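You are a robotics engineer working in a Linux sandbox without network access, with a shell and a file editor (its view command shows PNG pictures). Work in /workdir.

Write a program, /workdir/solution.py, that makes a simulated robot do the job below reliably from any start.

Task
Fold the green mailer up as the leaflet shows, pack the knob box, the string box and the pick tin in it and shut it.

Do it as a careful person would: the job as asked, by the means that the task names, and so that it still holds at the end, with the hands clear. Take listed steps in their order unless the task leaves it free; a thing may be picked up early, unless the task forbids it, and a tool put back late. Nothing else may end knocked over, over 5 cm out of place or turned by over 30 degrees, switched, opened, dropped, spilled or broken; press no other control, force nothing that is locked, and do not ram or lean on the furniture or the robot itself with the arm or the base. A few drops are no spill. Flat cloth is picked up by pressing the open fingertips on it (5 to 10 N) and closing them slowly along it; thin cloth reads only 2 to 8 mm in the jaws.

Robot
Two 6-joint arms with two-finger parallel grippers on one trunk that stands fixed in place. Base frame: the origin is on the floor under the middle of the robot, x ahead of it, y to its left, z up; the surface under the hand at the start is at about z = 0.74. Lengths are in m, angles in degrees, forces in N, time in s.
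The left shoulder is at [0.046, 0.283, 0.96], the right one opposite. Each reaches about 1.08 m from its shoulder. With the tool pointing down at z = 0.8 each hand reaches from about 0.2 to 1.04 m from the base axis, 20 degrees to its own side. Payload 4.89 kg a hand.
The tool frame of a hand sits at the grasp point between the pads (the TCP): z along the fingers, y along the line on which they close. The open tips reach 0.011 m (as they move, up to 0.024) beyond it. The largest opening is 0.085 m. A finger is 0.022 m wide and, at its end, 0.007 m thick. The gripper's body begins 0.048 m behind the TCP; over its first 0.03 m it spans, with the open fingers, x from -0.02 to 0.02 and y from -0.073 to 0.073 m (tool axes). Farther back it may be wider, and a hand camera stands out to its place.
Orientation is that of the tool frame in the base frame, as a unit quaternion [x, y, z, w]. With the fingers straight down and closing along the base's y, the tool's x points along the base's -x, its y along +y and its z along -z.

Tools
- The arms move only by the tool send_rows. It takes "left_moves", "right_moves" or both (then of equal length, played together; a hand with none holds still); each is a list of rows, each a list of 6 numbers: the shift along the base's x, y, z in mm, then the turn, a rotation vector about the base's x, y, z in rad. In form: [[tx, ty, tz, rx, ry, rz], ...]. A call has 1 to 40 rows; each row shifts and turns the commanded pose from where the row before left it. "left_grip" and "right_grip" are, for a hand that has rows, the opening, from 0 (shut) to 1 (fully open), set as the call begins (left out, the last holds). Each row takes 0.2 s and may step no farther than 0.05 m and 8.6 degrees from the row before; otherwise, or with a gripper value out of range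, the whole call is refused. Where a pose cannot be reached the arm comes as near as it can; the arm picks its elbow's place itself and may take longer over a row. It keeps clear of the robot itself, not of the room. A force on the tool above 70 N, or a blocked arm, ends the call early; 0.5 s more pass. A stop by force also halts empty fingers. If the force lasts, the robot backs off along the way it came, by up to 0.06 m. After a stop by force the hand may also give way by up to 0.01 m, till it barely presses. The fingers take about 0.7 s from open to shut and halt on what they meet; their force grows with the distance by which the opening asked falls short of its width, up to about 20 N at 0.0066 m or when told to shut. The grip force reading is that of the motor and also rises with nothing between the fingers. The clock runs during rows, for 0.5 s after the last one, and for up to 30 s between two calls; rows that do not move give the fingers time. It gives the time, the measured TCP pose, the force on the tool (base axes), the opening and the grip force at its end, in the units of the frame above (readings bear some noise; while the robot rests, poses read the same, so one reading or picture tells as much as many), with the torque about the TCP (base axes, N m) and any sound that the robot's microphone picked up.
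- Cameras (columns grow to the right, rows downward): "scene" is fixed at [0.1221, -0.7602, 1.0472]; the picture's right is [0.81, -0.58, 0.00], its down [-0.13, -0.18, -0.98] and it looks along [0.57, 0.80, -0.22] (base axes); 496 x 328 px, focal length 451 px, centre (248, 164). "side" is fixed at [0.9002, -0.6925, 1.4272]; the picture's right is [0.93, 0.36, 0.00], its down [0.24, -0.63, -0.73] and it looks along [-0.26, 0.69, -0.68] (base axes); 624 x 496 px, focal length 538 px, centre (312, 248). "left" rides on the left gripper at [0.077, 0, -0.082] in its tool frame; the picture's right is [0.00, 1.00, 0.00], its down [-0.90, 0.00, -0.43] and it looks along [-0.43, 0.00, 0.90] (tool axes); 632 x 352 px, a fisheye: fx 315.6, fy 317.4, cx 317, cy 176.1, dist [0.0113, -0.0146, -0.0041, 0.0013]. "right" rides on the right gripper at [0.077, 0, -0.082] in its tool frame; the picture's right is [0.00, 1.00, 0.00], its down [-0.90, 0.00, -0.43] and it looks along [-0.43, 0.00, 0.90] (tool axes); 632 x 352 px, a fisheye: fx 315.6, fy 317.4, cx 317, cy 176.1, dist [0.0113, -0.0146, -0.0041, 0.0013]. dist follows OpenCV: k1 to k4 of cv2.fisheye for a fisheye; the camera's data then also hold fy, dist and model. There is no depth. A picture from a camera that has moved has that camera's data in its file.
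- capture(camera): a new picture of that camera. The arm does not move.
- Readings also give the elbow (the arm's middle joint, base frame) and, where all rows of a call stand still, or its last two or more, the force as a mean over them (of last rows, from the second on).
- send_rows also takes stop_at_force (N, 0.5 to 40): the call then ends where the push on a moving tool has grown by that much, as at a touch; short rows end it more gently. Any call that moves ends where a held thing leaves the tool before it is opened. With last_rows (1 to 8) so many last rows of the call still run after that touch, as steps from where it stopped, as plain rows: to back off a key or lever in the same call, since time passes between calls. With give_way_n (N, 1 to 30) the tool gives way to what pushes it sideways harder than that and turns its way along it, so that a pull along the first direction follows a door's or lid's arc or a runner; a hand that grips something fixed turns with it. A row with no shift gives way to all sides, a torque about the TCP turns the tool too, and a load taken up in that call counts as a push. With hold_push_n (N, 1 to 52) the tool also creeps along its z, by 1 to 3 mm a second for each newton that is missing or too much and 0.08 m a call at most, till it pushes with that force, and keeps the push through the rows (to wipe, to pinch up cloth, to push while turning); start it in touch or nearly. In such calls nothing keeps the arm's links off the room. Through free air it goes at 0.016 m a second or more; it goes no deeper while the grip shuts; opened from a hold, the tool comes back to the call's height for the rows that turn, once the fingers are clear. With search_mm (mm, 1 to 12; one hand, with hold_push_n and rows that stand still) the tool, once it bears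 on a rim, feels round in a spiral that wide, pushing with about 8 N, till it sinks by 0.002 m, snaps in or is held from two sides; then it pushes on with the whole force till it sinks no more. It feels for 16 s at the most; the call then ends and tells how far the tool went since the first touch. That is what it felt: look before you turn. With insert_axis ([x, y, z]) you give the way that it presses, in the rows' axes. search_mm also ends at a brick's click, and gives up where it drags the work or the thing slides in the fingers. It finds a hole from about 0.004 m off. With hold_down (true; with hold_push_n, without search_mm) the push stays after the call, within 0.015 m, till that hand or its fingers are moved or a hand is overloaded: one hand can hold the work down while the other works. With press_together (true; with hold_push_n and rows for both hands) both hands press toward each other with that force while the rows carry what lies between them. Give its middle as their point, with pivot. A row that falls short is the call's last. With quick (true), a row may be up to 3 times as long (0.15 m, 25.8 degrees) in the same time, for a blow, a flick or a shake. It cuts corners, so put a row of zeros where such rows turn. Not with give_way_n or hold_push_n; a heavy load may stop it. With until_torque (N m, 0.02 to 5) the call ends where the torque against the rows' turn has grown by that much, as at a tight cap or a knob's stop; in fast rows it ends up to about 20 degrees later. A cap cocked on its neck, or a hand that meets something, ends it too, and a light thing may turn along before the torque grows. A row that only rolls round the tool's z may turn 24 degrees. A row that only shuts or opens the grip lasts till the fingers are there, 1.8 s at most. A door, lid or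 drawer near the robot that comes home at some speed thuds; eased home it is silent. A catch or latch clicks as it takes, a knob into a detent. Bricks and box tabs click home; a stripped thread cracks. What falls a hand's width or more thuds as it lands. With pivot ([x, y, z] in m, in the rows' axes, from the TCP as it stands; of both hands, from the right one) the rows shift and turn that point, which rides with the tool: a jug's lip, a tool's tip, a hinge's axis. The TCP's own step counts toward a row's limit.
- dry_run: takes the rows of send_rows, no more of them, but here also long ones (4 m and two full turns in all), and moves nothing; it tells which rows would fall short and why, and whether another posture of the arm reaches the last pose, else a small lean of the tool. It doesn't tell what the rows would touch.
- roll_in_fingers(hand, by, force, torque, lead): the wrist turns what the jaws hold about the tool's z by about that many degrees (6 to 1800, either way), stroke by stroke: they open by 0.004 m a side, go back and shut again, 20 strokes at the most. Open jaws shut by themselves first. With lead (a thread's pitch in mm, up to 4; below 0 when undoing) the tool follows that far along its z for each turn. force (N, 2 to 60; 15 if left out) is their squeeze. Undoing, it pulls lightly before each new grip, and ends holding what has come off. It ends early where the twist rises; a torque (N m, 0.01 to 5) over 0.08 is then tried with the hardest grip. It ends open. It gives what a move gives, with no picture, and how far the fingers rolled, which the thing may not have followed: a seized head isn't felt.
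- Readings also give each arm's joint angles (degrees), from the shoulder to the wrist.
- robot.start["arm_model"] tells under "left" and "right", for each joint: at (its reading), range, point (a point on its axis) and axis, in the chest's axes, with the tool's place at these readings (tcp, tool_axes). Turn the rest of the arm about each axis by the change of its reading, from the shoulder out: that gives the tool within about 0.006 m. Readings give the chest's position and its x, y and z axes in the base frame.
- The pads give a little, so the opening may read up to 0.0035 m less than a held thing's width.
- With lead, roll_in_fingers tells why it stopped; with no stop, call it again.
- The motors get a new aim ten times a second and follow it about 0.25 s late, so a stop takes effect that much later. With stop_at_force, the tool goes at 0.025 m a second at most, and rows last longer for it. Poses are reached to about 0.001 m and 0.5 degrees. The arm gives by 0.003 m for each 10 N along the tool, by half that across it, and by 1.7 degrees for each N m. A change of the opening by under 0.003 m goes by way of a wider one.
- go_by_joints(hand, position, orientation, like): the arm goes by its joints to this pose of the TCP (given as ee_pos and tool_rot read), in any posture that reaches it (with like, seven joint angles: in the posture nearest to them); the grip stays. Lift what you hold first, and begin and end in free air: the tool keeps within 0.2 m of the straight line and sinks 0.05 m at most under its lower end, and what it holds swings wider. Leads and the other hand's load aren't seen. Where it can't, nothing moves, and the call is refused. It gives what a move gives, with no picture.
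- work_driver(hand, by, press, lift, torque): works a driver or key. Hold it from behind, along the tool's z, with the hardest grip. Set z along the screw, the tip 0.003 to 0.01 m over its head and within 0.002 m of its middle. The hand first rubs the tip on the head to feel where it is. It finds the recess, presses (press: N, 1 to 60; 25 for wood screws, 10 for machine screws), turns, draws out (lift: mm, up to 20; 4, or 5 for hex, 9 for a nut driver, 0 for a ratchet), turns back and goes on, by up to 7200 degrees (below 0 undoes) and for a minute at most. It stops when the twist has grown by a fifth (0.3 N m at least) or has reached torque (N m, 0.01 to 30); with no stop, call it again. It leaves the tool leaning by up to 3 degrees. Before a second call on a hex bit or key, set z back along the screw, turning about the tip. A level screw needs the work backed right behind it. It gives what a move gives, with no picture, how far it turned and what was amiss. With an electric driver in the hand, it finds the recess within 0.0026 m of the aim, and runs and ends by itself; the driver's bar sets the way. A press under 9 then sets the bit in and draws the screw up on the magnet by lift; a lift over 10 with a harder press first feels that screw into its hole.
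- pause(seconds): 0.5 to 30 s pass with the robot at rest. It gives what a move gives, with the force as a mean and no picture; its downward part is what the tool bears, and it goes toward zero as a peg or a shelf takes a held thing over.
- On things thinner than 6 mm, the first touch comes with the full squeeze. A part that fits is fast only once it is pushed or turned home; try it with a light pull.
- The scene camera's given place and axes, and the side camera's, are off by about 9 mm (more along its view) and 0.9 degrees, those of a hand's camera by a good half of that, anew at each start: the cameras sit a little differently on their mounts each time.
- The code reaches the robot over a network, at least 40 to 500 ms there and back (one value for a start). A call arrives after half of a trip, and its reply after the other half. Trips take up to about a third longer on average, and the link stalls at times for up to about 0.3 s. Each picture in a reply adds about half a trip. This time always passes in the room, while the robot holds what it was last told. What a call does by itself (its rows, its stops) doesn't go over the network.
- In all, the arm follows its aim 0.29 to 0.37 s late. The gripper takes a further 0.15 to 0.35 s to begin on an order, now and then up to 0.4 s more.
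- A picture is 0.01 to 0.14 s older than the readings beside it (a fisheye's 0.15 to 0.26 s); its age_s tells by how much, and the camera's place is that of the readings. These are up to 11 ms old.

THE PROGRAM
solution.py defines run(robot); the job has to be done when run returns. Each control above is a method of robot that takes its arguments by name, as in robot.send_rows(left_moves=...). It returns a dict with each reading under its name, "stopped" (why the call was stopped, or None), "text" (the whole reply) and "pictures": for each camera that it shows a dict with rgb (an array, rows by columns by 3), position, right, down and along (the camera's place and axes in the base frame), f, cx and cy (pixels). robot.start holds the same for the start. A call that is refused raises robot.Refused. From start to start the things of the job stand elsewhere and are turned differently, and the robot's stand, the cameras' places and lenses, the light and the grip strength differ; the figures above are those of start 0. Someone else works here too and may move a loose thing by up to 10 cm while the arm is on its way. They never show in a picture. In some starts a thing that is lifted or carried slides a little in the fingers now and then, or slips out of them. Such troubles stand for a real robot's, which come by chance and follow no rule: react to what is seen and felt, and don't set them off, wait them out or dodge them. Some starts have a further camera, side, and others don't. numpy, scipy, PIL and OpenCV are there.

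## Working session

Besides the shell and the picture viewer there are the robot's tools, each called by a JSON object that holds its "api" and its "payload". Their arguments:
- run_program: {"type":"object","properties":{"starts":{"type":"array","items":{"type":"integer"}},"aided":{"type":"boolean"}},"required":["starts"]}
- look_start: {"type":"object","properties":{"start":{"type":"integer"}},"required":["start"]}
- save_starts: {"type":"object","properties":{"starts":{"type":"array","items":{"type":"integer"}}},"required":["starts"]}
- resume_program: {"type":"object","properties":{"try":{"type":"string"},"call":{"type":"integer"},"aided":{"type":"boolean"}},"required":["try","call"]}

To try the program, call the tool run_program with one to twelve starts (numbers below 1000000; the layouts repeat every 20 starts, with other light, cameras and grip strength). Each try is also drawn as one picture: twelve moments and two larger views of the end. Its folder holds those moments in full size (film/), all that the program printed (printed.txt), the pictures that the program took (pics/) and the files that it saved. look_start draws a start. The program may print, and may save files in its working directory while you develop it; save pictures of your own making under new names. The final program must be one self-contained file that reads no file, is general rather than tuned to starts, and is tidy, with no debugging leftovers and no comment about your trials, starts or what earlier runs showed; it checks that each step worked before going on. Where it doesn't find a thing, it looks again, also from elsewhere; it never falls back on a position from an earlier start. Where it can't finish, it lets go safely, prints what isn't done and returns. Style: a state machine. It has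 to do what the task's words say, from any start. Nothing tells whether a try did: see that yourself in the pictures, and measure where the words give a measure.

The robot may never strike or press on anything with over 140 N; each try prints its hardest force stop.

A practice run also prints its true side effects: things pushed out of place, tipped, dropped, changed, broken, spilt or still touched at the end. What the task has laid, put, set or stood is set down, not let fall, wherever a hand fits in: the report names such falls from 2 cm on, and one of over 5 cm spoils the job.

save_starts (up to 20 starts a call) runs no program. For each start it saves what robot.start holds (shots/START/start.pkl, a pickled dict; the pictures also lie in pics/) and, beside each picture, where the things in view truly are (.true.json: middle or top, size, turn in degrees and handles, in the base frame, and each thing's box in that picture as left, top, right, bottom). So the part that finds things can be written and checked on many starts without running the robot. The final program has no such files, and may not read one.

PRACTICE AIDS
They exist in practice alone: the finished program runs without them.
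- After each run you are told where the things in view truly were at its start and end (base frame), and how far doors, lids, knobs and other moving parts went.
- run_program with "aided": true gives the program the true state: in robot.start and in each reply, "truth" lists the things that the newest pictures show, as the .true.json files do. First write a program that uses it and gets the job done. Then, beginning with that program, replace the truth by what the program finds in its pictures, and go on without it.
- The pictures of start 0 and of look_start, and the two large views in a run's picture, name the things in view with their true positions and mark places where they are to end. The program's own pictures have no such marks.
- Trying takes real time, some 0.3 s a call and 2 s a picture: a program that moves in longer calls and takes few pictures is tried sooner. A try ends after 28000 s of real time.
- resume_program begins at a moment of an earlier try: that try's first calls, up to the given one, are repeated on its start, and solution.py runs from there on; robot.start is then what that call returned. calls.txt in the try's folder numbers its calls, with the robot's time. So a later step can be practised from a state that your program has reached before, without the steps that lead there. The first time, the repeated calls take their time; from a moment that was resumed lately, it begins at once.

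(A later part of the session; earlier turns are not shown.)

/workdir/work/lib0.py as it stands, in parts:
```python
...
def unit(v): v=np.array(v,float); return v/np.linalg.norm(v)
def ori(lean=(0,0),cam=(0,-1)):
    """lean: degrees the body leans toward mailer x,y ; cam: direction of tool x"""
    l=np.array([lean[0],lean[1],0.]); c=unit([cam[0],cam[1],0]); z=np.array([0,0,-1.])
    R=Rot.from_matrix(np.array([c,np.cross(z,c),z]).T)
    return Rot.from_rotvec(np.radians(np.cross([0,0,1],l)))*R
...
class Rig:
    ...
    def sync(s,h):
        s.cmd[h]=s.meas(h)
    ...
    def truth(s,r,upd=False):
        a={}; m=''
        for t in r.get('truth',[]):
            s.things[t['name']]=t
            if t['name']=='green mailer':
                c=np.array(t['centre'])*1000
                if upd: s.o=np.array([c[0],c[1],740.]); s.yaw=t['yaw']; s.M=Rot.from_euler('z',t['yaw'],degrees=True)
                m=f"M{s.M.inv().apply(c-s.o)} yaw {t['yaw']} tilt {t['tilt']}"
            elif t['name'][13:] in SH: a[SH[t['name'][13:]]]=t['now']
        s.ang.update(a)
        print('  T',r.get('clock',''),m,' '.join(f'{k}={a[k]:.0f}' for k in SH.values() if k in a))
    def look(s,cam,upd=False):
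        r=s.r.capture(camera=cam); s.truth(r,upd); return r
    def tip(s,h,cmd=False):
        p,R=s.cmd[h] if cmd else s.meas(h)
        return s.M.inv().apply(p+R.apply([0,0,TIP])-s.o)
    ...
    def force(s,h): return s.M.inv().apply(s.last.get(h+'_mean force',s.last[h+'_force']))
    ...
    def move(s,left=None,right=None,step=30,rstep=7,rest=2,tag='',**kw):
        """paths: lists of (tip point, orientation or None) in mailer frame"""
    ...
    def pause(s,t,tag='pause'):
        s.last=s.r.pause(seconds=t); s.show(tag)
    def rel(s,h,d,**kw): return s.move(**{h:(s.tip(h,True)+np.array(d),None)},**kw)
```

View /workdir/work/a.png

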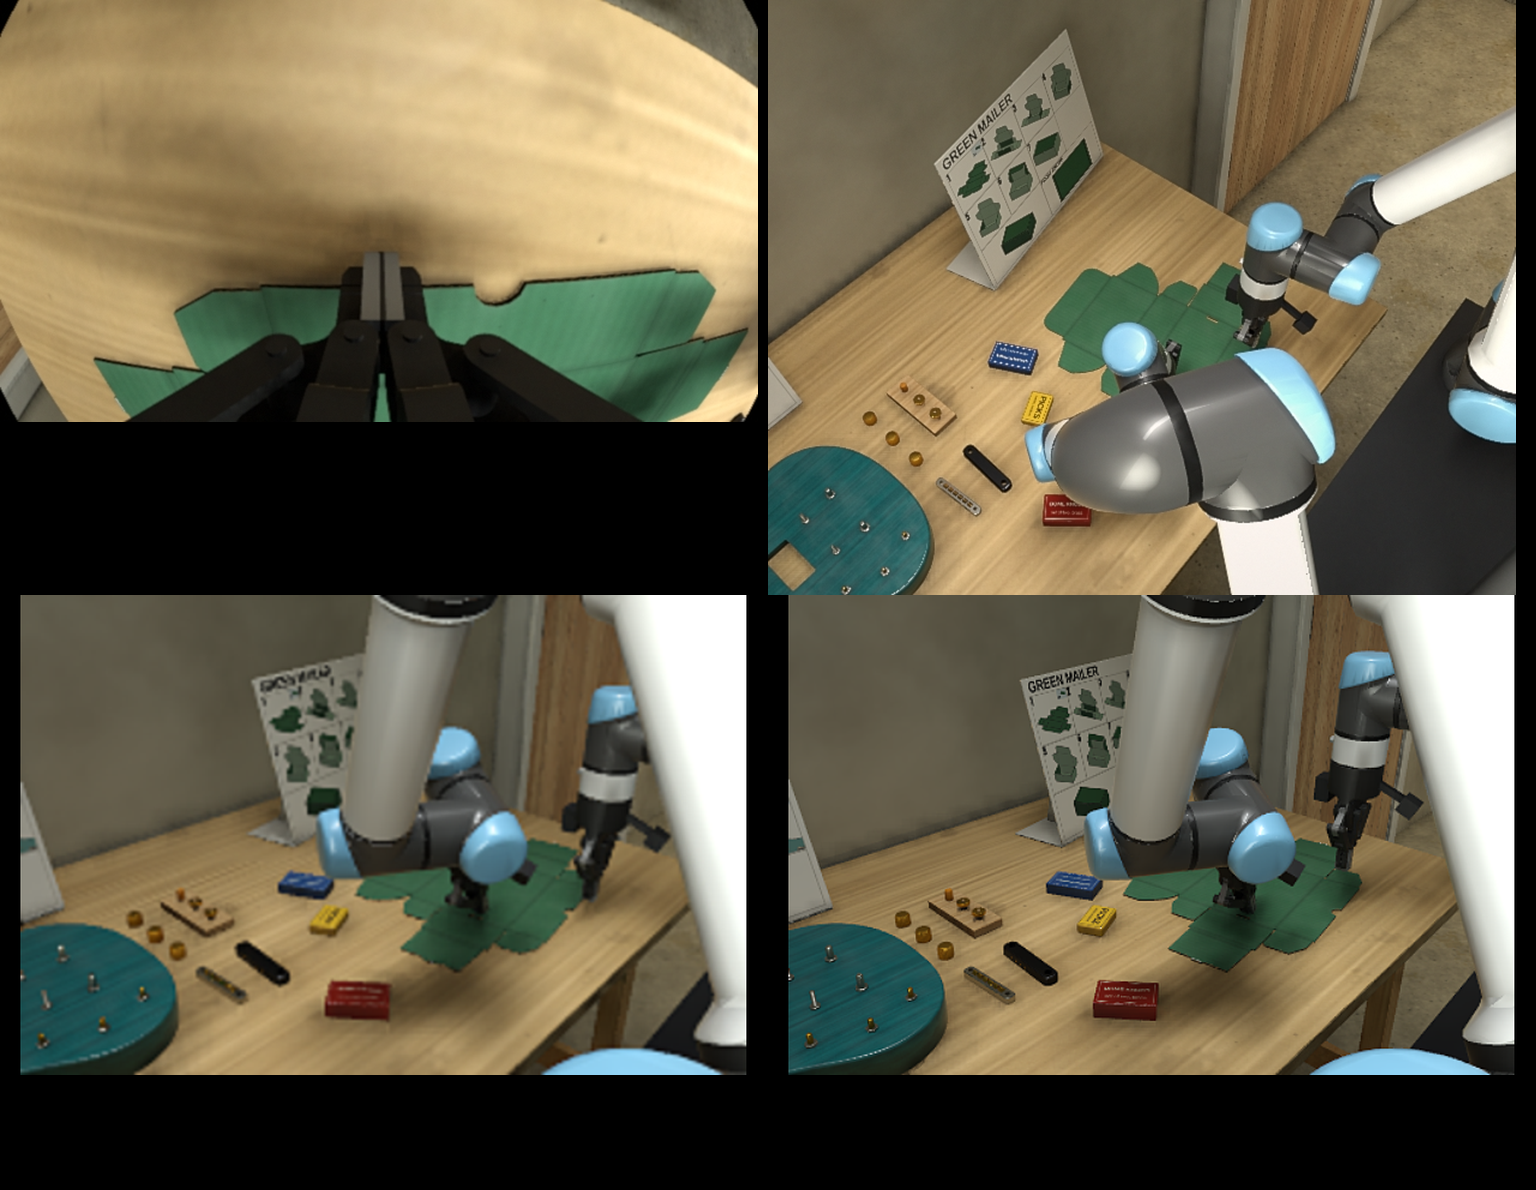

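```bash
cd /workdir; head -8 runs/003_start14/calls.txt; cat > work/e1.py <<'E'
def run(robot):
    g=Rig(robot)
    OL=ori((-15,0)); OR=ori((10,0))
    g.move(left=([-60,20,60],OL),right=([50,-126,60],ori()),left_grip=0,right_grip=0,tag='above')
    g.move(left=([-60,20,8],OL),right=([50,-126,4],None),tag='near')
    g.rel('left',[0,0,0],rest=8,hold_push_n=35,hold_down=True,tag='hold')
    g.rel('right',[0,0,0],rest=6,hold_push_n=2,tag='touch')
    g.rel('right',[0,0,1],tag='up',rest=3)
    ax=list(g.M.apply([0,1,0]))
    g.rel('right',[0,0,0],rest=8,hold_push_n=6,insert_axis=ax,tag='edge')
    for i in range(4):
        g.rel('right',[0,0,8],step=1,rest=3,hold_push_n=6,insert_axis=ax,tag='lift')
        g.look('right')
    g.look('scene')
E
cat work/lib0.py work/e1.py > solution.py
```

```text
1 4.5 s send_rows
2 6.3 s send_rows
3 9.5 s send_rows
4 11.0 s pause
5 12.8 s send_rows
6 14.6 s send_rows
7 16.5 s send_rows
8 18.3 s send_rows
```

{"api": "run_program", "payload": {"starts": [14], "aided": true}}

```text
start 14: the program ran to its end; ended at 32 s after 15 calls; force stops 0; side effects: parts box is still touched; picture: runs/004_start14/film.png
truly, at the start (base frame, m): green mailer middle [0.493, -0.163, 0.741], turned -82.0 degrees; knob box middle [0.46, 0.192, 0.751], turned -141.0 degrees; green mailer inside top [0.497, -0.163, 0.743], turned -82.0 degrees; string box middle [0.725, 0.044, 0.749], turned 26.0 degrees; pick tin middle [0.621, 0.091, 0.748], turned 115.0 degrees; green mailer right back ear middle [0.589, -0.268, 0.741], turned to 0.0 degrees (shut 90.0, open 0.0); green mailer right wall top middle [0.516, -0.324, 0.741], turned to -0.0 degrees (shut 90.0, open 0.0); green mailer right outer wall middle [0.511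, -0.291, 0.741], turned to -0.0 degrees (shut 90.0, open 0.0); green mailer right lid wing middle [0.669, -0.248, 0.741], turned to 0.0 degrees (shut 90.0, open 0.0); green mailer right inner wall middle [0.521, -0.357, 0.741], turned to -0.0 degrees (shut 90.0, open 0.0); green mailer back wall middle [0.574, -0.151, 0.741], turned to -0.0 degrees (shut 90.0, open 0.0); green mailer right front ear middle [0.43, -0.291, 0.741], turned to -0.0 degrees (shut 90.0, open 0.0); green mailer lid middle [0.653, -0.14, 0.741], turned to -0.0 degrees (shut 90.0, open 0.0); saddle bridge middle [0.61, 0.283, 0.747], turned -87.0 degrees; tailpiece middle [0.61, 0.22, 0.746], turned -93.0 degrees; dome knob middle [0.71, 0.283, 0.749], turned -90.0 degrees
truly, at the end (base frame, m): green mailer middle [0.496, -0.167, 0.741], turned -81.0 degrees; knob box middle [0.46, 0.192, 0.751], turned -141.0 degrees; green mailer inside top [0.5, -0.166, 0.743], turned -81.0 degrees; string box middle [0.725, 0.044, 0.749], turned 26.0 degrees; pick tin middle [0.621, 0.091, 0.748], turned 115.0 degrees; green mailer left outer wall middle [0.476, -0.039, 0.742], turned to 0.1 degrees (shut 90.0, open 0.0); green mailer front wall middle [0.415, -0.179, 0.742], turned to 0.3 degrees (shut 90.0, open 0.0); green mailer left back ear middle [0.558, -0.039, 0.742], turned to 0.1 degrees (shut 90.0, open 0.0); green mailer right front ear middle [0.434, -0.295, 0.742], turned to 0.0 degrees (shut 90.0, open 0.0); green mailer back wall middle [0.577, -0.155, 0.741], turned to 0.0 degrees (shut 90.0, open 0.0); green mailer left wall top middle [0.471, -0.006, 0.742], turned to -0.0 degrees (shut 90.0, open 0.0); green mailer left front ear middle [0.399, -0.063, 0.742], turned to 0.0 degrees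 (shut 90.0, open 0.0); green mailer right outer wall middle [0.516, -0.295, 0.742], turned to 0.1 degrees (shut 90.0, open 0.0); green mailer left inner wall middle [0.466, 0.027, 0.742], turned to -0.0 degrees (shut 90.0, open 0.0); green mailer right wall top middle [0.521, -0.328, 0.742], turned to -0.0 degrees (shut 90.0, open 0.0); green mailer left lid wing middle [0.64, -0.034, 0.742], turned to 0.0 degrees (shut 90.0, open 0.0)
truly, parts that move: green mailer right back ear turns from 90 (shut) to 0 (open) degrees: 0 at the start, 0 to 0 on the way, 0 at the end; green mailer right wall top turns from 90 (shut) to 0 (open) degrees: -0 at the start, -0 to -0 on the way, -0 at the end; green mailer right outer wall turns from 90 (shut) to 0 (open) degrees: -0 at the start, -0 to 0.1 on the way, 0.1 at the end; green mailer right lid wing turns from 90 (shut) to 0 (open) degrees: 0 at the start, 0 to 0 on the way, 0 at the end; green mailer right inner wall turns from 90 (shut) to 0 (open) degrees: -0 at the start, -0 to -0 on the way, -0 at the end; green mailer back wall turns from 90 (shut) to 0 (open) degrees: -0 at the start, -0 to -0 on the way, 0 at the end; green mailer right front ear turns from 90 (shut) to 0 (open) degrees: -0 at the start, -0 to -0 on the way, 0 at the end; green mailer lid turns from 90 (shut) to 0 (open) degrees: -0 at the start, -0 to -0 on the way, -0 at the end
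  T 0.0 M[0. 0. 1.] yaw -82.0 tilt 0 B=-0 LID=-0 rW=0 rFE=-0 rBE=0 rO=-0 rT=-0 rI=-0
2 above L[-59.2  18.4  60.6] F[ 0.6 -0.2 -0.1] w0.0 R[  50.1 -126.2   60.9] F[-0.3  0.1  0. ] w0.0
3 near L[-61.5  20.3   6.4] F[-0.   0.2 -0.2] w0.0 R[  49.  -128.2    2.7] F[-0.   0.2 -0.2] w0.0
4 hold L[-57.7  21.5   2.4] F[-9.4 -3.4 25.1] w0.0 (r F[ 0.1 -0.1 -0. ])
5 touch (l F[-11.7  -4.   31.6]) R[  48.9 -129.    -0.1] F[-0.1 -0.1  0.6] w0.0
6 up (l F[-11.2  -3.9  31.6]) R[  48.8 -128.1    0.1] F[-0.1  0.3 -0.1] w0.0
7 edge (l F[-10.5  -3.3  32.2]) R[  49.  -121.8   -0.1] F[ 0.8 -3.   0.5] w0.0
8 lift (l F[-9.  -2.2 32.6]) R[  49.5 -120.6    6.9] F[ 0.8 -3.9 -0.5] w0.0
  T  M[4.4 2.4 1. ] yaw -81.0 tilt 0 F=5 B=0 LID=-0 lW=0 lFE=0 rFE=0 lBE=0 lO=0 rO=0 lT=-0 lI=-0
10 lift (l F[-8.5 -1.8 32.4]) R[  48.7 -106.7   15.8] F[-0.2  0.2  0.1] w0.0
  T  M[4.4 2.4 1. ] yaw -81.0 tilt 0 F=0 B=0 LID=-0 lW=0 lFE=0 rFE=0 lBE=0 lO=0 rO=0 lT=-0 lI=-0
12 lift (l F[-8.2 -1.5 32.5]) R[ 48.9 -87.5  24.3] F[0.2 0.  0.1] w0.0
  T  M[4.4 2.4 1. ] yaw -81.0 tilt 0 F=0 B=0 lW=0 lFE=0 rFE=0 lBE=0 lO=0 rO=0 lT=-0 rT=-0 lI=-0
14 lift (l F[-7.3 -1.5 32.4]) R[ 48.8 -69.   32.5] F[ 0.  -0.1 -0.1] w0.0
  T  M[4.4 2.4 1. ] yaw -81.0 tilt 0 F=0 B=0 lW=0 lFE=0 rFE=0 lBE=0 lO=0 rO=0 lT=-0 rT=-0 lI=-0
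  T  M[4.4 2.4 1. ] yaw -81.0 tilt 0 F=0 B=0 lW=0 lFE=0 rFE=0 lBE=0 lO=0 rO=0 lT=-0 rT=-0 lI=-0
```

```bash
cd /workdir; cat > work/e1.py <<'E'
def run(robot):
    g=Rig(robot)
    OL=ori((-15,0)); OR=ori((10,0))
    g.move(left=([-60,25,60],OL),right=([40,-126,60],ori()),left_grip=0,right_grip=0,tag='above')
    g.move(left=([-60,25,8],OL),right=([40,-126,4],None),tag='near')
    g.rel('left',[0,0,0],rest=8,hold_push_n=45,hold_down=True,insert_axis=[0,0,-1],tag='hold')
    g.rel('right',[0,0,0],rest=6,hold_push_n=3,tag='touch')
    ax=list(g.M.apply([0,1,0]))
    g.rel('right',[0,0,0],rest=8,hold_push_n=12,insert_axis=ax,tag='edge')
    g.pause(0.5)
    p0=g.tip('right',True); L=60.2
    def arc(a): a=np.radians(a); return (p0+[0,L*(1-np.cos(a))+1.5*min(a/0.1,1),(L-2)*np.sin(a)],None)
    g.move(right=[arc(b) for b in (3,8,15,23,31,40,50)],rest=3,tag=f'arc')
    g.look('right')
    g.pause(0.5)
    g.look('right')
    g.rel('right',[0,-45,0],tag='back')
    g.look('right')
    g.pause(5)
    g.look('right')
    g.pause(20)
    g.look('right')
E
cat work/lib0.py work/e1.py > solution.py
```

```text
(no output)
```

{"api": "run_program", "payload": {"starts": [14], "aided": true}}

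```text
start 14: the program ran to its end; ended at 53 s after 16 calls; force stops 0; side effects: parts box is still touched; picture: runs/005_start14/film.png
truly, at the start (base frame, m): green mailer middle [0.493, -0.163, 0.741], turned -82.0 degrees; knob box middle [0.46, 0.192, 0.751], turned -141.0 degrees; green mailer inside top [0.497, -0.163, 0.743], turned -82.0 degrees; string box middle [0.725, 0.044, 0.749], turned 26.0 degrees; pick tin middle [0.621, 0.091, 0.748], turned 115.0 degrees; green mailer right back ear middle [0.589, -0.268, 0.741], turned to 0.0 degrees (shut 90.0, open 0.0); green mailer right wall top middle [0.516, -0.324, 0.741], turned to -0.0 degrees (shut 90.0, open 0.0); green mailer right outer wall middle [0.511, -0.291, 0.741], turned to -0.0 degrees (shut 90.0, open 0.0); green mailer right lid wing middle [0.669, -0.248, 0.741], turned to 0.0 degrees (shut 90.0, open 0.0); green mailer right inner wall middle [0.521, -0.357, 0.741], turned to -0.0 degrees (shut 90.0, open 0.0); green mailer back wall middle [0.574, -0.151, 0.741], turned to -0.0 degrees (shut 90.0, open 0.0); green mailer right front ear middle [0.43, -0.291, 0.741], turned to -0.0 degrees (shut 90.0, open 0.0); green mailer lid middle [0.653, -0.14, 0.741], turned to -0.0 degrees (shut 90.0, open 0.0); saddle bridge middle [0.61, 0.283, 0.747], turned -87.0 degrees; tailpiece middle [0.61, 0.22, 0.746], turned -93.0 degrees; dome knob middle [0.71, 0.283, 0.749], turned -90.0 degrees
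truly, at the end (base frame, m): green mailer middle [0.496, -0.164, 0.741], turned -81.0 degrees; knob box middle [0.46, 0.192, 0.751], turned -141.0 degrees; green mailer inside top [0.5, -0.164, 0.743], turned -81.0 degrees; string box middle [0.725, 0.044, 0.749], turned 26.0 degrees; pick tin middle [0.621, 0.091, 0.748], turned 115.0 degrees; green mailer left outer wall middle [0.476, -0.037, 0.742], turned to 0.2 degrees (shut 90.0, open 0.0); green mailer left back ear middle [0.557, -0.035, 0.742], turned to 0.1 degrees (shut 90.0, open 0.0); green mailer back wall middle [0.577, -0.151, 0.741], turned to 0.1 degrees (shut 90.0, open 0.0); green mailer front wall middle [0.416, -0.177, 0.742], turned to 0.0 degrees (shut 90.0, open 0.0); green mailer left wall top middle [0.47, -0.003, 0.742], turned to -0.0 degrees (shut 90.0, open 0.0); green mailer left front ear middle [0.398, -0.061, 0.742], turned to 0.0 degrees (shut 90.0, open 0.0); green mailer right front ear middle [0.436, -0.293, 0.742], turned to -0.0 degrees (shut 90.0, open 0.0); green mailer left inner wall middle [0.465, 0.029, 0.742], turned to -0.0 degrees (shut 90.0, open 0.0); green mailer left lid wing middle [0.639, -0.03, 0.742], turned to 0.0 degrees (shut 90.0, open 0.0); green mailer lid middle [0.657, -0.138, 0.742], turned to -0.0 degrees (shut 90.0, open 0.0); green mailer right outer wall middle [0.517, -0.292, 0.742], turned to 0.3 degrees (shut 90.0, open 0.0)
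truly, parts that move: green mailer right back ear turns from 90 (shut) to 0 (open) degrees: 0 at the start, 0 to 0 on the way, 0 at the end; green mailer right wall top turns from 90 (shut) to 0 (open) degrees: -0 at the start, -0 to -0 on the way, -0 at the end; green mailer right outer wall turns from 90 (shut) to 0 (open) degrees: -0 at the start, -0 to 0.3 on the way, 0.3 at the end; green mailer right lid wing turns from 90 (shut) to 0 (open) degrees: 0 at the start, 0 to 0 on the way, 0 at the end; green mailer right inner wall turns from 90 (shut) to 0 (open) degrees: -0 at the start, -0 to -0 on the way, -0 at the end; green mailer back wall turns from 90 (shut) to 0 (open) degrees: -0 at the start, -0 to 0.1 on the way, 0.1 at the end; green mailer right front ear turns from 90 (shut) to 0 (open) degrees: -0 at the start, -0 to -0 on the way, -0 at the end; green mailer lid turns from 90 (shut) to 0 (open) degrees: -0 at the start, -0 to -0 on the way, -0 at the end
  T 0.0 M[0. 0. 1.] yaw -82.0 tilt 0 B=-0 LID=-0 rW=0 rFE=-0 rBE=0 rO=-0 rT=-0 rI=-0
2 above L[-59.6  23.4  60.9] F[ 0.5 -0.2 -0.1] w0.0 R[  39.1 -126.2   60.7] F[-0.3  0.1  0. ] w0.0
3 near L[-60.5  25.4   6.6] F[-0.   0.2 -0.2] w0.0 R[  37.6 -128.4    3. ] F[ 0.2  0.7 -0.3] w0.0
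4 hold L[-60.4  25.5   2.6] F[-6.6 -6.5 33.7] w0.0 (r F[ 0.  -0.1  0.1])
5 touch (l F[-8.1 -8.4 44.4]) R[  37.6 -129.    -0.1] F[-0.5 -0.5  2.3] w0.0
6 edge (l F[-7.7 -7.5 44.1]) R[  38.  -122.7   -0.2] F[ 0.8 -7.5  4.5] w0.0
7 pause L[-60.2  26.1   2.6] F[-7.4 -6.6 43.6] w0.0 R[  38.  -122.4   -0.2] F[  2.4 -10.9   5.1] w0.0
8 arc (l F[-6.1 -3.8 43.2]) R[ 36.7 -93.7  44.4] F[-0.1  0.  -0.1] w0.0
  T  M[1.4 2.8 1. ] yaw -81.0 tilt 0 F=0 B=0 LID=-0 lW=-0 lFE=0 rFE=-0 lBE=0 lO=0 rO=0 lT=-0 lI=-0
10 pause L[-59.7  27.3   2.6] F[-6.3 -3.8 43. ] w0.0 R[ 36.6 -93.7  44.4] F[-0.2 -0.  -0.1] w0.0
  T  M[1.4 2.8 1. ] yaw -81.0 tilt 0 F=0 B=0 LID=-0 lW=-0 lFE=0 rFE=-0 lBE=0 lO=0 rO=0 lT=-0 lI=-0
12 back (l F[-5.3 -3.3 43.2]) R[  38.4 -140.    43.1] F[-0.1  0.  -0.1] w0.0
  T  M[1.4 2.8 1. ] yaw -81.0 tilt 0 F=0 B=0 LID=-0 lW=-0 lFE=0 rFE=-0 lBE=0 lO=0 rO=0 lT=-0 lI=-0
14 pause L[-59.6  27.4   2.6] F[-5.8 -3.  43. ] w0.0 R[  38.3 -140.    43. ] F[-0.1  0.1 -0. ] w0.0
  T  M[1.4 2.8 1. ] yaw -81.0 tilt 0 F=0 B=0 LID=-0 lW=-0 lFE=0 rFE=-0 lBE=0 lO=0 rO=0 lT=-0 lI=-0
16 pause L[-59.2  27.6   2.6] F[-5.1 -2.9 42.9] w0.0 R[  38.3 -139.9   43. ] F[ 0.  -0.1  0.1] w0.0
  T  M[1.4 2.8 1. ] yaw -81.0 tilt 0 F=0 B=0 LID=-0 lW=0 lFE=0 rFE=-0 lBE=0 lO=0 rO=0 lT=-0 lI=-0
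```

```bash
cd /workdir; cat > work/e1.py <<'E'
def run(robot):
    g=Rig(robot)
    OL=ori((-15,0)); OR=ori((10,0))
    g.move(left=([-50,25,60],OL),right=([30,-126,60],ori()),left_grip=0,right_grip=0,tag='above')
    g.move(left=([-50,25,8],OL),right=([30,-126,4],None),tag='near')
    g.rel('left',[0,0,0],rest=8,hold_push_n=40,hold_down=True,insert_axis=[0,0,-1],tag='hold')
    ax=list(g.M.apply([0,1,0]))
    for angs in ((4,10),(5,12,20),(5,12,20,30),(5,12,20,30,40)):
        g.rel('right',[0,0,0],rest=6,hold_push_n=3,tag='touch')
        g.rel('right',[0,0,0],rest=8,hold_push_n=9,insert_axis=ax,tag='edge')
        g.pause(0.5)
        p0=g.tip('right',True); L=60.2
        def arc(a): a=np.radians(a); return (p0+[0,L*(1-np.cos(a)),1.2+L*np.sin(a)],None)
        g.move(right=[arc(b) for b in angs],rest=0,tag=f'arc{angs[-1]}')
        g.look('right')
        g.pause(0.5)
        g.look('right')
        g.sync('right')
        g.move(right=[(g.tip('right')+[0,-5,0],None),([30,-128,g.tip('right')[2]],None),([30,-126,4],None)],tag='back')
        g.look('right')
E
cat work/lib0.py work/e1.py > solution.py
```

```text
(no output)
```

{"api": "run_program", "payload": {"starts": [14], "aided": true}}

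```text
start 14: the program ran to its end; ended at 64 s after 39 calls; force stops 0; side effects: parts box is still touched; picture: runs/006_start14/film.png
truly, at the start (base frame, m): green mailer middle [0.493, -0.163, 0.741], turned -82.0 degrees; knob box middle [0.46, 0.192, 0.751], turned -141.0 degrees; green mailer inside top [0.497, -0.163, 0.743], turned -82.0 degrees; string box middle [0.725, 0.044, 0.749], turned 26.0 degrees; pick tin middle [0.621, 0.091, 0.748], turned 115.0 degrees; green mailer right back ear middle [0.589, -0.268, 0.741], turned to 0.0 degrees (shut 90.0, open 0.0); green mailer right wall top middle [0.516, -0.324, 0.741], turned to -0.0 degrees (shut 90.0, open 0.0); green mailer right outer wall middle [0.511, -0.291, 0.741], turned to -0.0 degrees (shut 90.0, open 0.0); green mailer right lid wing middle [0.669, -0.248, 0.741], turned to 0.0 degrees (shut 90.0, open 0.0); green mailer right inner wall middle [0.521, -0.357, 0.741], turned to -0.0 degrees (shut 90.0, open 0.0); green mailer back wall middle [0.574, -0.151, 0.741], turned to -0.0 degrees (shut 90.0, open 0.0); green mailer right front ear middle [0.43, -0.291, 0.741], turned to -0.0 degrees (shut 90.0, open 0.0); green mailer lid middle [0.653, -0.14, 0.741], turned to -0.0 degrees (shut 90.0, open 0.0); saddle bridge middle [0.61, 0.283, 0.747], turned -87.0 degrees; tailpiece middle [0.61, 0.22, 0.746], turned -93.0 degrees; dome knob middle [0.71, 0.283, 0.749], turned -90.0 degrees
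truly, at the end (base frame, m): green mailer middle [0.497, -0.164, 0.741], turned -81.0 degrees; knob box middle [0.46, 0.192, 0.751], turned -141.0 degrees; green mailer inside top [0.501, -0.164, 0.743], turned -81.0 degrees; string box middle [0.725, 0.044, 0.749], turned 26.0 degrees; pick tin middle [0.621, 0.091, 0.748], turned 115.0 degrees; green mailer front wall middle [0.416, -0.178, 0.742], turned to 0.0 degrees (shut 90.0, open 0.0); green mailer left outer wall middle [0.476, -0.037, 0.742], turned to 0.2 degrees (shut 90.0, open 0.0); green mailer back wall middle [0.578, -0.151, 0.741], turned to 0.1 degrees (shut 90.0, open 0.0); green mailer left back ear middle [0.557, -0.035, 0.742], turned to 0.1 degrees (shut 90.0, open 0.0); green mailer right front ear middle [0.437, -0.294, 0.742], turned to -0.0 degrees (shut 90.0, open 0.0); green mailer left wall top middle [0.47, -0.004, 0.742], turned to -0.0 degrees (shut 90.0, open 0.0); green mailer left front ear middle [0.398, -0.062, 0.742], turned to 0.0 degrees (shut 90.0, open 0.0); green mailer left inner wall middle [0.465, 0.029, 0.742], turned to -0.0 degrees (shut 90.0, open 0.0); green mailer left lid wing middle [0.639, -0.03, 0.742], turned to 0.0 degrees (shut 90.0, open 0.0); green mailer lid middle [0.657, -0.138, 0.742], turned to -0.0 degrees (shut 90.0, open 0.0); green mailer right outer wall middle [0.518, -0.292, 0.742], turned to 0.3 degrees (shut 90.0, open 0.0)
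truly, parts that move: green mailer right back ear turns from 90 (shut) to 0 (open) degrees: 0 at the start, 0 to 0 on the way, 0 at the end; green mailer right wall top turns from 90 (shut) to 0 (open) degrees: -0 at the start, -0 to -0 on the way, -0 at the end; green mailer right outer wall turns from 90 (shut) to 0 (open) degrees: -0 at the start, -0 to 0.3 on the way, 0.3 at the end; green mailer right lid wing turns from 90 (shut) to 0 (open) degrees: 0 at the start, 0 to 0 on the way, 0 at the end; green mailer right inner wall turns from 90 (shut) to 0 (open) degrees: -0 at the start, -0 to -0 on the way, -0 at the end; green mailer back wall turns from 90 (shut) to 0 (open) degrees: -0 at the start, -0 to 0.1 on the way, 0.1 at the end; green mailer right front ear turns from 90 (shut) to 0 (open) degrees: -0 at the start, -0 to -0 on the way, -0 at the end; green mailer lid turns from 90 (shut) to 0 (open) degrees: -0 at the start, -0 to -0 on the way, -0 at the end
T  M[1.1 0.9 1. ] yaw -82.0 tilt 0 F=0 B=0 LID=-0 lW=-0 lFE=0 rFE=-0 lBE=0 lO=0 rO=0 lT=-0 lI=-0
14 touch (l F[-5.8 -6.  40. ]) R[  29.5 -124.3   -0.1] F[-0.4  0.   0.7] w0.0
15 edge (l F[-5.6 -5.2 40. ]) R[  29.7 -122.1    0.1] F[ 0.9 -7.6  3.9] w0.0
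16 pause L[-50.2  27.    2.6] F[-5.5 -5.1 39.6] w0.0 R[  29.7 -121.9    0.1] F[ 1.3 -9.1  4.4] w0.0
17 arc20 (l F[-5.1 -3.8 39.8]) R[  28.4 -115.1   20.8] F[0.7 0.3 0.1] w0.0
  T  M[1.3 1.8 1. ] yaw -81.0 tilt 0 F=0 B=0 LID=-0 lW=-0 lFE=0 rFE=-0 lBE=0 lO=0 rO=0 lT=-0 lI=-0
19 pause L[-49.9  27.3   2.6] F[-4.9 -4.2 39.7] w0.0 R[  28.4 -115.1   20.8] F[ 0.  -0.1 -0.1] w0.0
  T  M[1.3 1.8 1. ] yaw -81.0 tilt 0 F=0 B=0 LID=-0 lW=-0 lFE=0 rFE=-0 lBE=0 lO=0 rO=0 lT=-0 lI=-0
21 back (l F[-5.4 -4.  39.8]) R[  30.6 -125.2    3.9] F[-0.1  0.4  0.1] w0.0
  T  M[1.3 1.8 1. ] yaw -81.0 tilt 0 F=0 B=0 LID=-0 lW=-0 lFE=0 rFE=-0 lBE=0 lO=0 rO=0 lT=-0 lI=-0
23 touch (l F[-4.9 -3.9 39.5]) R[  30.3 -125.3    0. ] F[ 0.4 -0.1  1.9] w0.0
24 edge (l F[-4.6 -3.7 39.2]) R[  30.6 -121.     0. ] F[ 0.4 -6.3  6.7] w0.0
25 pause L[-49.9  27.5   2.5] F[-4.4 -3.1 39. ] w0.0 R[  30.6 -121.     0. ] F[-0.2 -8.2  7.1] w0.0
26 arc30 (l F[-4.2 -2.4 39.2]) R[  31.6 -110.6   29.5] F[0.1 0.2 0.3] w0.0
  T  M[1.4 2.8 1. ] yaw -81.0 tilt 0 F=0 B=0 LID=-0 lW=0 lFE=0 rFE=-0 lBE=0 lO=0 rO=0 lT=-0 lI=-0
28 pause L[-49.6  27.7   2.4] F[-3.6 -2.7 38.9] w0.0 R[  31.4 -111.    29.8] F[0.1 0.2 0.2] w0.0
  T  M[1.4 2.8 1. ] yaw -81.0 tilt 0 F=0 B=0 LID=-0 lW=0 lFE=0 rFE=-0 lBE=0 lO=0 rO=0 lT=-0 lI=-0
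30 back (l F[-3.8 -2.3 39.2]) R[  28.1 -126.1    4.6] F[ 0.2  0.5 -0.2] w0.0
  T  M[1.4 2.8 1. ] yaw -81.0 tilt 0 F=0 B=0 LID=-0 lW=0 lFE=0 rFE=-0 lBE=0 lO=0 rO=0 lT=-0 lI=-0
32 touch (l F[-3.7 -2.6 39.1]) R[  28.4 -125.5   -0.1] F[0.4 0.2 1.7] w0.0
33 edge (l F[-3.4 -2.  38.7]) R[  28.3 -119.8    0. ] F[ 0.1 -4.9  6.5] w0.0
34 pause L[-49.4  27.9   2.5] F[-3.2 -1.8 38.8] w0.0 R[  28.3 -119.8    0. ] F[ 0.1 -8.3  7.1] w0.0
35 arc40 (l F[-1.5 -1.7 39.6]) R[  27.7 -103.    37.3] F[-0.5 -0.3 -0.3] w0.0
  T  M[1.5 3.8 1. ] yaw -81.0 tilt 0 F=0 B=0 LID=-0 lW=0 lFE=0 rFE=-0 lBE=0 lO=0 rO=0 lT=-0 lI=-0
37 pause L[-49.3  28.1   2.5] F[-3.2 -1.6 39.3] w0.0 R[  27.7 -103.2   37.1] F[-0.1  0.1  0.1] w0.0
  T  M[1.5 3.8 1. ] yaw -81.0 tilt 0 F=0 B=0 LID=-0 lW=0 lFE=0 rFE=-0 lBE=0 lO=0 rO=0 lT=-0 lI=-0
39 back (l F[-3.1 -1.3 38.3]) R[  33.  -126.     4.3] F[-0.1  0.1 -0.3] w0.0
  T  M[1.5 3.8 1. ] yaw -81.0 tilt 0 F=0 B=0 LID=-0 lW=0 lFE=0 rFE=-0 lBE=0 lO=0 rO=0 lT=-0 lI=-0
```

```bash
cd /workdir; head -14 runs/006_start14/printed.txt; python3 -c "
from PIL import Image
a=Image.open('runs/003_start14/pics/036_right.png').crop((260,190,380,300)).resize((720,660),Image.BICUBIC).point(lambda v:int(255*(v/255)**.6))
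b=Image.open('shots/5/pics/000_side.png').crop((210,80,430,330)).resize((660,750),Image.BICUBIC).point(lambda v:int(255*(v/255)**.5))
c=Image.open('shots/4/pics/000_scene.png').crop((100,0,240,160)).resize((560,640),Image.BICUBIC).point(lambda v:int(255*(v/255)**.5))
M=Image.new('RGB',(1940,750));M.paste(a,(0,0));M.paste(b,(720,0));M.paste(c,(1380,0));M.save('work/a.png')"
```

```text
  T 0.0 M[0. 0. 1.] yaw -82.0 tilt 0 B=-0 LID=-0 rW=0 rFE=-0 rBE=0 rO=-0 rT=-0 rI=-0
2 above L[-49.5  22.8  60.6] F[ 0.6 -0.2 -0.1] w0.0 R[  29.6 -126.6   60.6] F[-0.3  0.1 -0. ] w0.0
3 near L[-51.   25.6   6.2] F[ 0.3  0.2 -0.2] w0.0 R[  28.3 -128.4    3. ] F[-0.2  0.8 -0.8] w0.0
4 hold L[-51.   25.5   2.3] F[-6.3 -6.4 30.5] w0.0 (r F[0.  0.  0.1])
5 touch (l F[-7.6 -8.5 41.2]) R[  27.7 -128.8    0. ] F[0.5 0.2 1.8] w0.0
6 edge (l F[-7.3 -7.9 40.5]) R[  28.2 -123.2   -0.2] F[ 0.6 -4.8  6.6] w0.0
7 pause L[-50.8  25.9   2.3] F[-7.  -7.5 40.3] w0.0 R[  28.2 -123.1   -0.2] F[-0.  -7.9  7.6] w0.0
8 arc10 (l F[-8.1 -7.1 40.4]) R[  28.5 -121.9    8.5] F[ 1.7 -5.5 -2.2] w0.0
  T  M[0.1 1.  1. ] yaw -82.0 tilt 0 F=8 B=0 LID=-0 lW=-0 lFE=0 rFE=-0 lBE=0 lO=0 rO=0 lT=-0 lI=-0
10 pause L[-50.3  26.2   2.6] F[-6.5 -6.4 40.4] w0.0 R[  28.5 -121.6    8.8] F[ 1.7 -5.7 -1.5] w0.0
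  T  M[1.1 0.9 1. ] yaw -82.0 tilt 0 F=8 B=0 LID=-0 lW=-0 lFE=0 rFE=-0 lBE=0 lO=0 rO=0 lT=-0 lI=-0
12 back (l F[-6.3 -5.9 40. ]) R[  29.5 -124.5    5.6] F[ 0.   0.2 -0. ] w0.0
  T  M[1.1 0.9 1. ] yaw -82.0 tilt 0 F=0 B=0 LID=-0 lW=-0 lFE=0 rFE=-0 lBE=0 lO=0 rO=0 lT=-0 lI=-0
14 touch (l F[-5.8 -6.  40. ]) R[  29.5 -124.3   -0.1] F[-0.4  0.   0.7] w0.0
```

View /workdir/work/a.png

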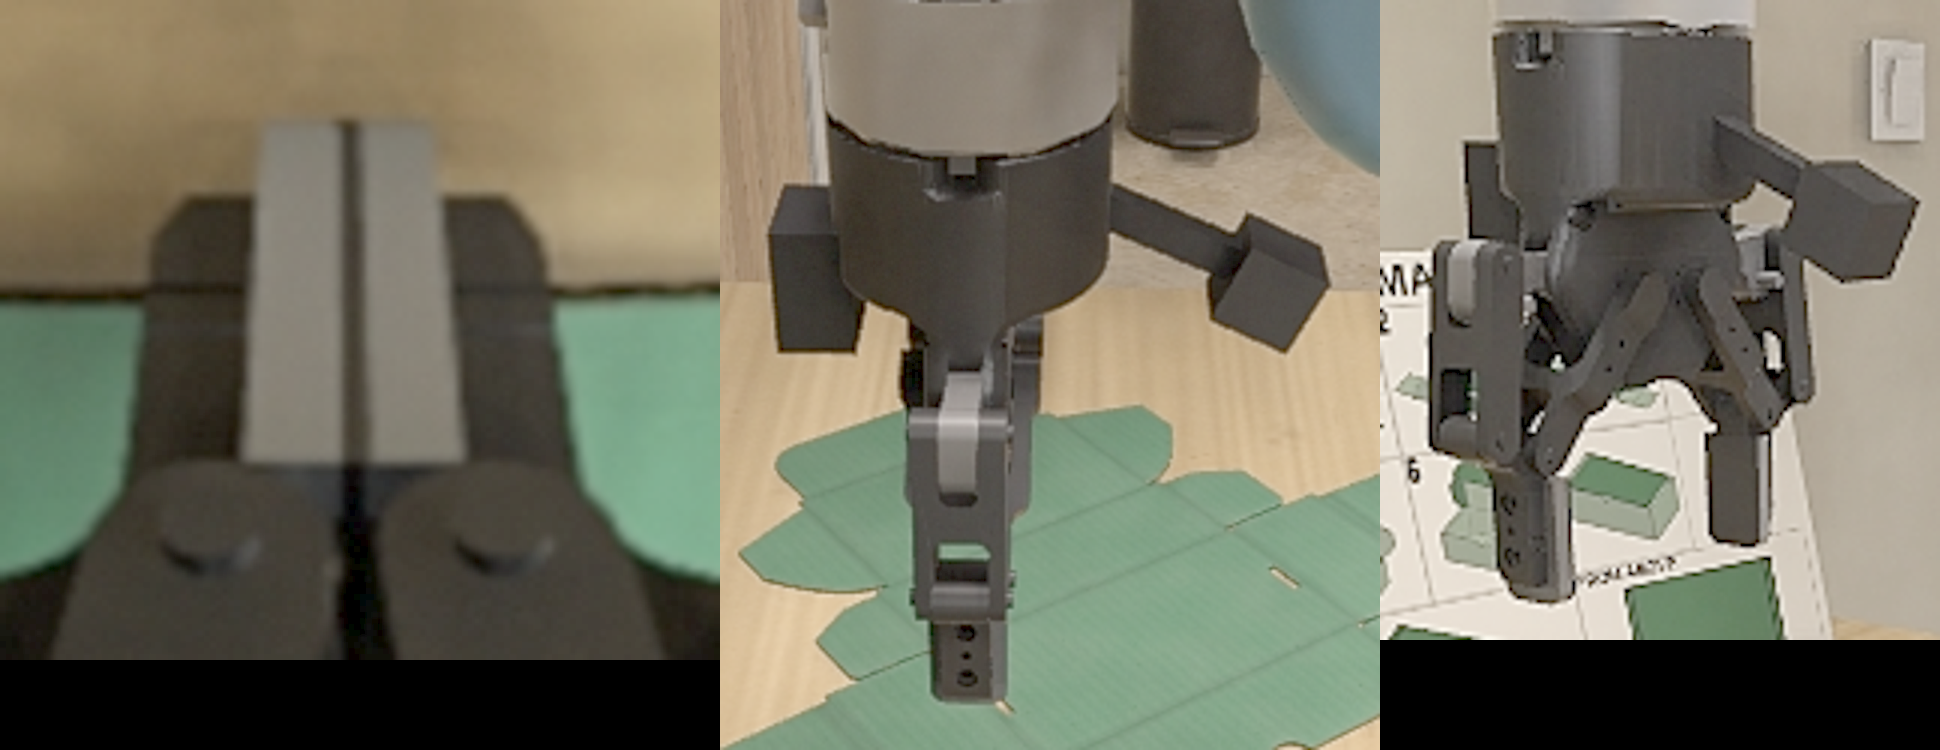

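```bash
cd /workdir; cat > work/e1.py <<'E'
def run(robot):
    g=Rig(robot)
    OL=ori((-20,0)); OR=ori((10,0))
    g.move(left=([-35,30,60],OL),right=([25,-126,60],ori()),left_grip=0,right_grip=0,tag='above')
    g.move(left=([-35,30,8],OL),right=([25,-126,4],None),tag='near')
    g.rel('left',[0,0,0],rest=8,hold_push_n=45,hold_down=True,insert_axis=list(g.M.apply(unit([-.1,-.4,-1]))),tag='hold')
    ax=list(g.M.apply([0,1,0]))
    g.rel('right',[0,0,0],rest=6,hold_push_n=2,tag='touch')
    g.rel('right',[0,0,0],rest=12,hold_push_n=18,insert_axis=ax,tag='edge')
    g.pause(0.5)
    p0=g.tip('right',True); L=60.2
    def arc(a): a=np.radians(a); return (p0+[0,L*(1-np.cos(a)),1.2+L*np.sin(a)],None)
    for a in (4,8,12,16,20,25,30,40,50):
        g.move(right=arc(a),rest=2,step=3,tag=f'arc{a}')
        g.look('right')
        if a>8 and g.ang['F']<2: break
    g.sync('right')
    g.move(right=[(g.tip('right')+[0,-5,0],None),([30,-128,g.tip('right')[2]],None)],tag='back')
    g.look('right')
E
sed -i "s/' '.join(f'{k}={a\[k\]:.0f}' for k in SH.values() if k in a))/' '.join(f'{k}={a[k]:.1f}' for k in SH.values() if k in a and abs(a[k])>.45))/" work/lib0.py
cat work/lib0.py work/e1.py > solution.py
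```

```text
(no output)
```

{"api": "run_program", "payload": {"starts": [14], "aided": true}}

```text
start 14: the program ran to its end; ended at 24 s after 14 calls; force stops 1, the hardest at 70 N; side effects: parts box is still touched; picture: runs/007_start14/film.png
truly, at the start (base frame, m): green mailer middle [0.493, -0.163, 0.741], turned -82.0 degrees; knob box middle [0.46, 0.192, 0.751], turned -141.0 degrees; green mailer inside top [0.497, -0.163, 0.743], turned -82.0 degrees; string box middle [0.725, 0.044, 0.749], turned 26.0 degrees; pick tin middle [0.621, 0.091, 0.748], turned 115.0 degrees; green mailer right back ear middle [0.589, -0.268, 0.741], turned to 0.0 degrees (shut 90.0, open 0.0); green mailer right wall top middle [0.516, -0.324, 0.741], turned to -0.0 degrees (shut 90.0, open 0.0); green mailer right outer wall middle [0.511, -0.291, 0.741], turned to -0.0 degrees (shut 90.0, open 0.0); green mailer right lid wing middle [0.669, -0.248, 0.741], turned to 0.0 degrees (shut 90.0, open 0.0); green mailer right inner wall middle [0.521, -0.357, 0.741], turned to -0.0 degrees (shut 90.0, open 0.0); green mailer back wall middle [0.574, -0.151, 0.741], turned to -0.0 degrees (shut 90.0, open 0.0); green mailer right front ear middle [0.43, -0.291, 0.741], turned to -0.0 degrees (shut 90.0, open 0.0); green mailer lid middle [0.653, -0.14, 0.741], turned to -0.0 degrees (shut 90.0, open 0.0); saddle bridge middle [0.61, 0.283, 0.747], turned -87.0 degrees; tailpiece middle [0.61, 0.22, 0.746], turned -93.0 degrees; dome knob middle [0.71, 0.283, 0.749], turned -90.0 degrees
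truly, at the end (base frame, m): green mailer middle [0.492, -0.163, 0.741], turned -82.0 degrees; knob box middle [0.46, 0.192, 0.751], turned -141.0 degrees; green mailer inside top [0.496, -0.163, 0.743], turned -82.0 degrees; string box middle [0.725, 0.044, 0.749], turned 26.0 degrees; pick tin middle [0.621, 0.091, 0.748], turned 115.0 degrees; green mailer front wall middle [0.411, -0.175, 0.742], turned to 0.0 degrees (shut 90.0, open 0.0); green mailer back wall middle [0.574, -0.151, 0.742], turned to 0.0 degrees (shut 90.0, open 0.0); green mailer left back ear middle [0.555, -0.035, 0.742], turned to 0.1 degrees (shut 90.0, open 0.0); green mailer left outer wall middle [0.474, -0.036, 0.742], turned to 0.1 degrees (shut 90.0, open 0.0); green mailer right front ear middle [0.43, -0.291, 0.742], turned to 0.0 degrees (shut 90.0, open 0.0); green mailer left wall top middle [0.469, -0.002, 0.742], turned to -0.0 degrees (shut 90.0, open 0.0); green mailer left front ear middle [0.396, -0.059, 0.742], turned to 0.0 degrees (shut 90.0, open 0.0); green mailer lid middle [0.653, -0.14, 0.742], turned to -0.0 degrees (shut 90.0, open 0.0); green mailer left lid wing middle [0.637, -0.032, 0.742], turned to -0.0 degrees (shut 90.0, open 0.0); green mailer left inner wall middle [0.464, 0.031, 0.742], turned to -0.0 degrees (shut 90.0, open 0.0); green mailer right outer wall middle [0.511, -0.291, 0.741], turned to 0.0 degrees (shut 90.0, open 0.0)
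truly, parts that move: green mailer right back ear turns from 90 (shut) to 0 (open) degrees: 0 at the start, 0 to 0 on the way, 0 at the end; green mailer right wall top turns from 90 (shut) to 0 (open) degrees: -0 at the start, -0 to -0 on the way, -0 at the end; green mailer right outer wall turns from 90 (shut) to 0 (open) degrees: -0 at the start, -0 to -0 on the way, 0 at the end; green mailer right lid wing turns from 90 (shut) to 0 (open) degrees: 0 at the start, 0 to 0 on the way, 0 at the end; green mailer right inner wall turns from 90 (shut) to 0 (open) degrees: -0 at the start, -0 to -0 on the way, -0 at the end; green mailer back wall turns from 90 (shut) to 0 (open) degrees: -0 at the start, -0 to -0 on the way, 0 at the end; green mailer right front ear turns from 90 (shut) to 0 (open) degrees: -0 at the start, -0 to -0 on the way, 0 at the end; green mailer lid turns from 90 (shut) to 0 (open) degrees: -0 at the start, -0 to -0 on the way, -0 at the end
  T 0.0 M[0. 0. 1.] yaw -82.0 tilt 0 
2 above L[-34.8  28.9  60.3] F[ 0.5 -0.2 -0.1] w0.0 R[  24.4 -127.2   60.2] F[-0.2  0.1 -0. ] w0.0
3 near L[-35.8  30.6   6.5] F[-0.   0.2 -0.1] w0.0 R[  23.4 -128.5    3.2] F[ 0.1  0.7 -0.4] w0.0
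4 hold L[-36.5  29.6   2.8] F[-1.1 10.6 30.8] w0.0 (r F[ 0.2 -0.1 -0. ])
5 touch (l F[-1.1 15.5 42.2]) R[  24.  -129.    -0.2] F[-0.  -0.1  0.5] w0.0
6 edge (l F[-0.8 14.9 42.1]) R[  23.7 -123.8   -0.1] F[ 1.  -2.7  6.3] w0.0 stops so far: 1, the hardest at 70 N stopped in row 3 (right hand): the force on the tool passed its limit at 70 N (the readings are from after the stop); the commanded pose is now the measured one
7 pause L[-36.8  29.    4. ] F[-0.7 -0.9  3. ] w0.0 R[  23.6 -123.8   -0.1] F[ 0.2 -0.   0.2] w0.0 stops so far: 1, the hardest at 70 N
8 arc4 (l F[-1.  -1.   3.4]) R[  23.9 -122.9    5.2] F[ 0.   0.4 -0. ] w0.0 stops so far: 1, the hardest at 70 N
  T  M[-0.1 -1.   1. ] yaw -82.0 tilt 0 
10 arc8 (l F[-0.4 -0.7  3.4]) R[  23.9 -122.9    9. ] F[-0.1 -0.1 -0.1] w0.0 stops so far: 1, the hardest at 70 N
  T  M[-0.1 -1.   1. ] yaw -82.0 tilt 0 
12 arc12 (l F[-0.4 -0.8  3.3]) R[  23.5 -122.1   13.2] F[-0.1  0.2  0.2] w0.0 stops so far: 1, the hardest at 70 N
  T  M[-0.1 -1.   1. ] yaw -82.0 tilt 0 
14 back (l F[-0.6 -0.6  3.3]) R[  29.5 -127.9   13.4] F[ 0.2 -0.1  0.1] w0.0 stops so far: 1, the hardest at 70 N
  T  M[-0.1 -1.   1. ] yaw -82.0 tilt 0
```

```bash
cd /workdir; cat >> work/lib0.py <<'E'
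    def servo(s,h,target,n=4,tol=2.0,tag='servo',gain=(.25,.25,.3),mx=3):
        """target: force on the tool, mailer axes, None = leave"""
        m=np.array([t is not None for t in target]); t=np.array([t or 0 for t in target],float)
        for i in range(n):
            e=(s.force(h)-t)*m
            if np.abs(e).max()<tol: return True
            s.rel(h,np.clip(e*gain,-mx,mx),rest=3,tag=tag)
E
cat > work/e1.py <<'E'
def run(robot):
    g=Rig(robot)
    OL=ori((-20,0)); OR=ori((10,0))
    g.move(left=([-35,30,60],OL),right=([25,-126,60],ori()),left_grip=0,right_grip=0,tag='above')
    g.move(left=([-35,30,6],OL),right=([25,-123,3],None),tag='near')
    g.servo('left',(None,None,10),mx=3,tol=6)
    g.servo('left',(0,10,42),mx=6,tol=4)
    g.servo('right',(None,None,3),tol=1.5)
    g.servo('right',(None,-18,2),n=7,mx=2.5)
    p0=g.tip('right',True); L=60.2
    def arc(a): a=np.radians(a); return (p0+[0,L*(1-np.cos(a)),0.6+L*np.sin(a)],None)
    for a in (4,8,12,16,20,25,30,40,50):
        g.move(right=arc(a),rest=2,step=3,tag=f'arc{a}')
        g.look('right')
        if a>8 and g.ang['F']<2: break
    g.sync('right')
    g.move(right=[(g.tip('right')+[0,-9,0],None),([30,-128,g.tip('right')[2]],None)],tag='back')
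    g.look('right')
E
cat work/lib0.py work/e1.py > solution.py
```

```text
(no output)
```

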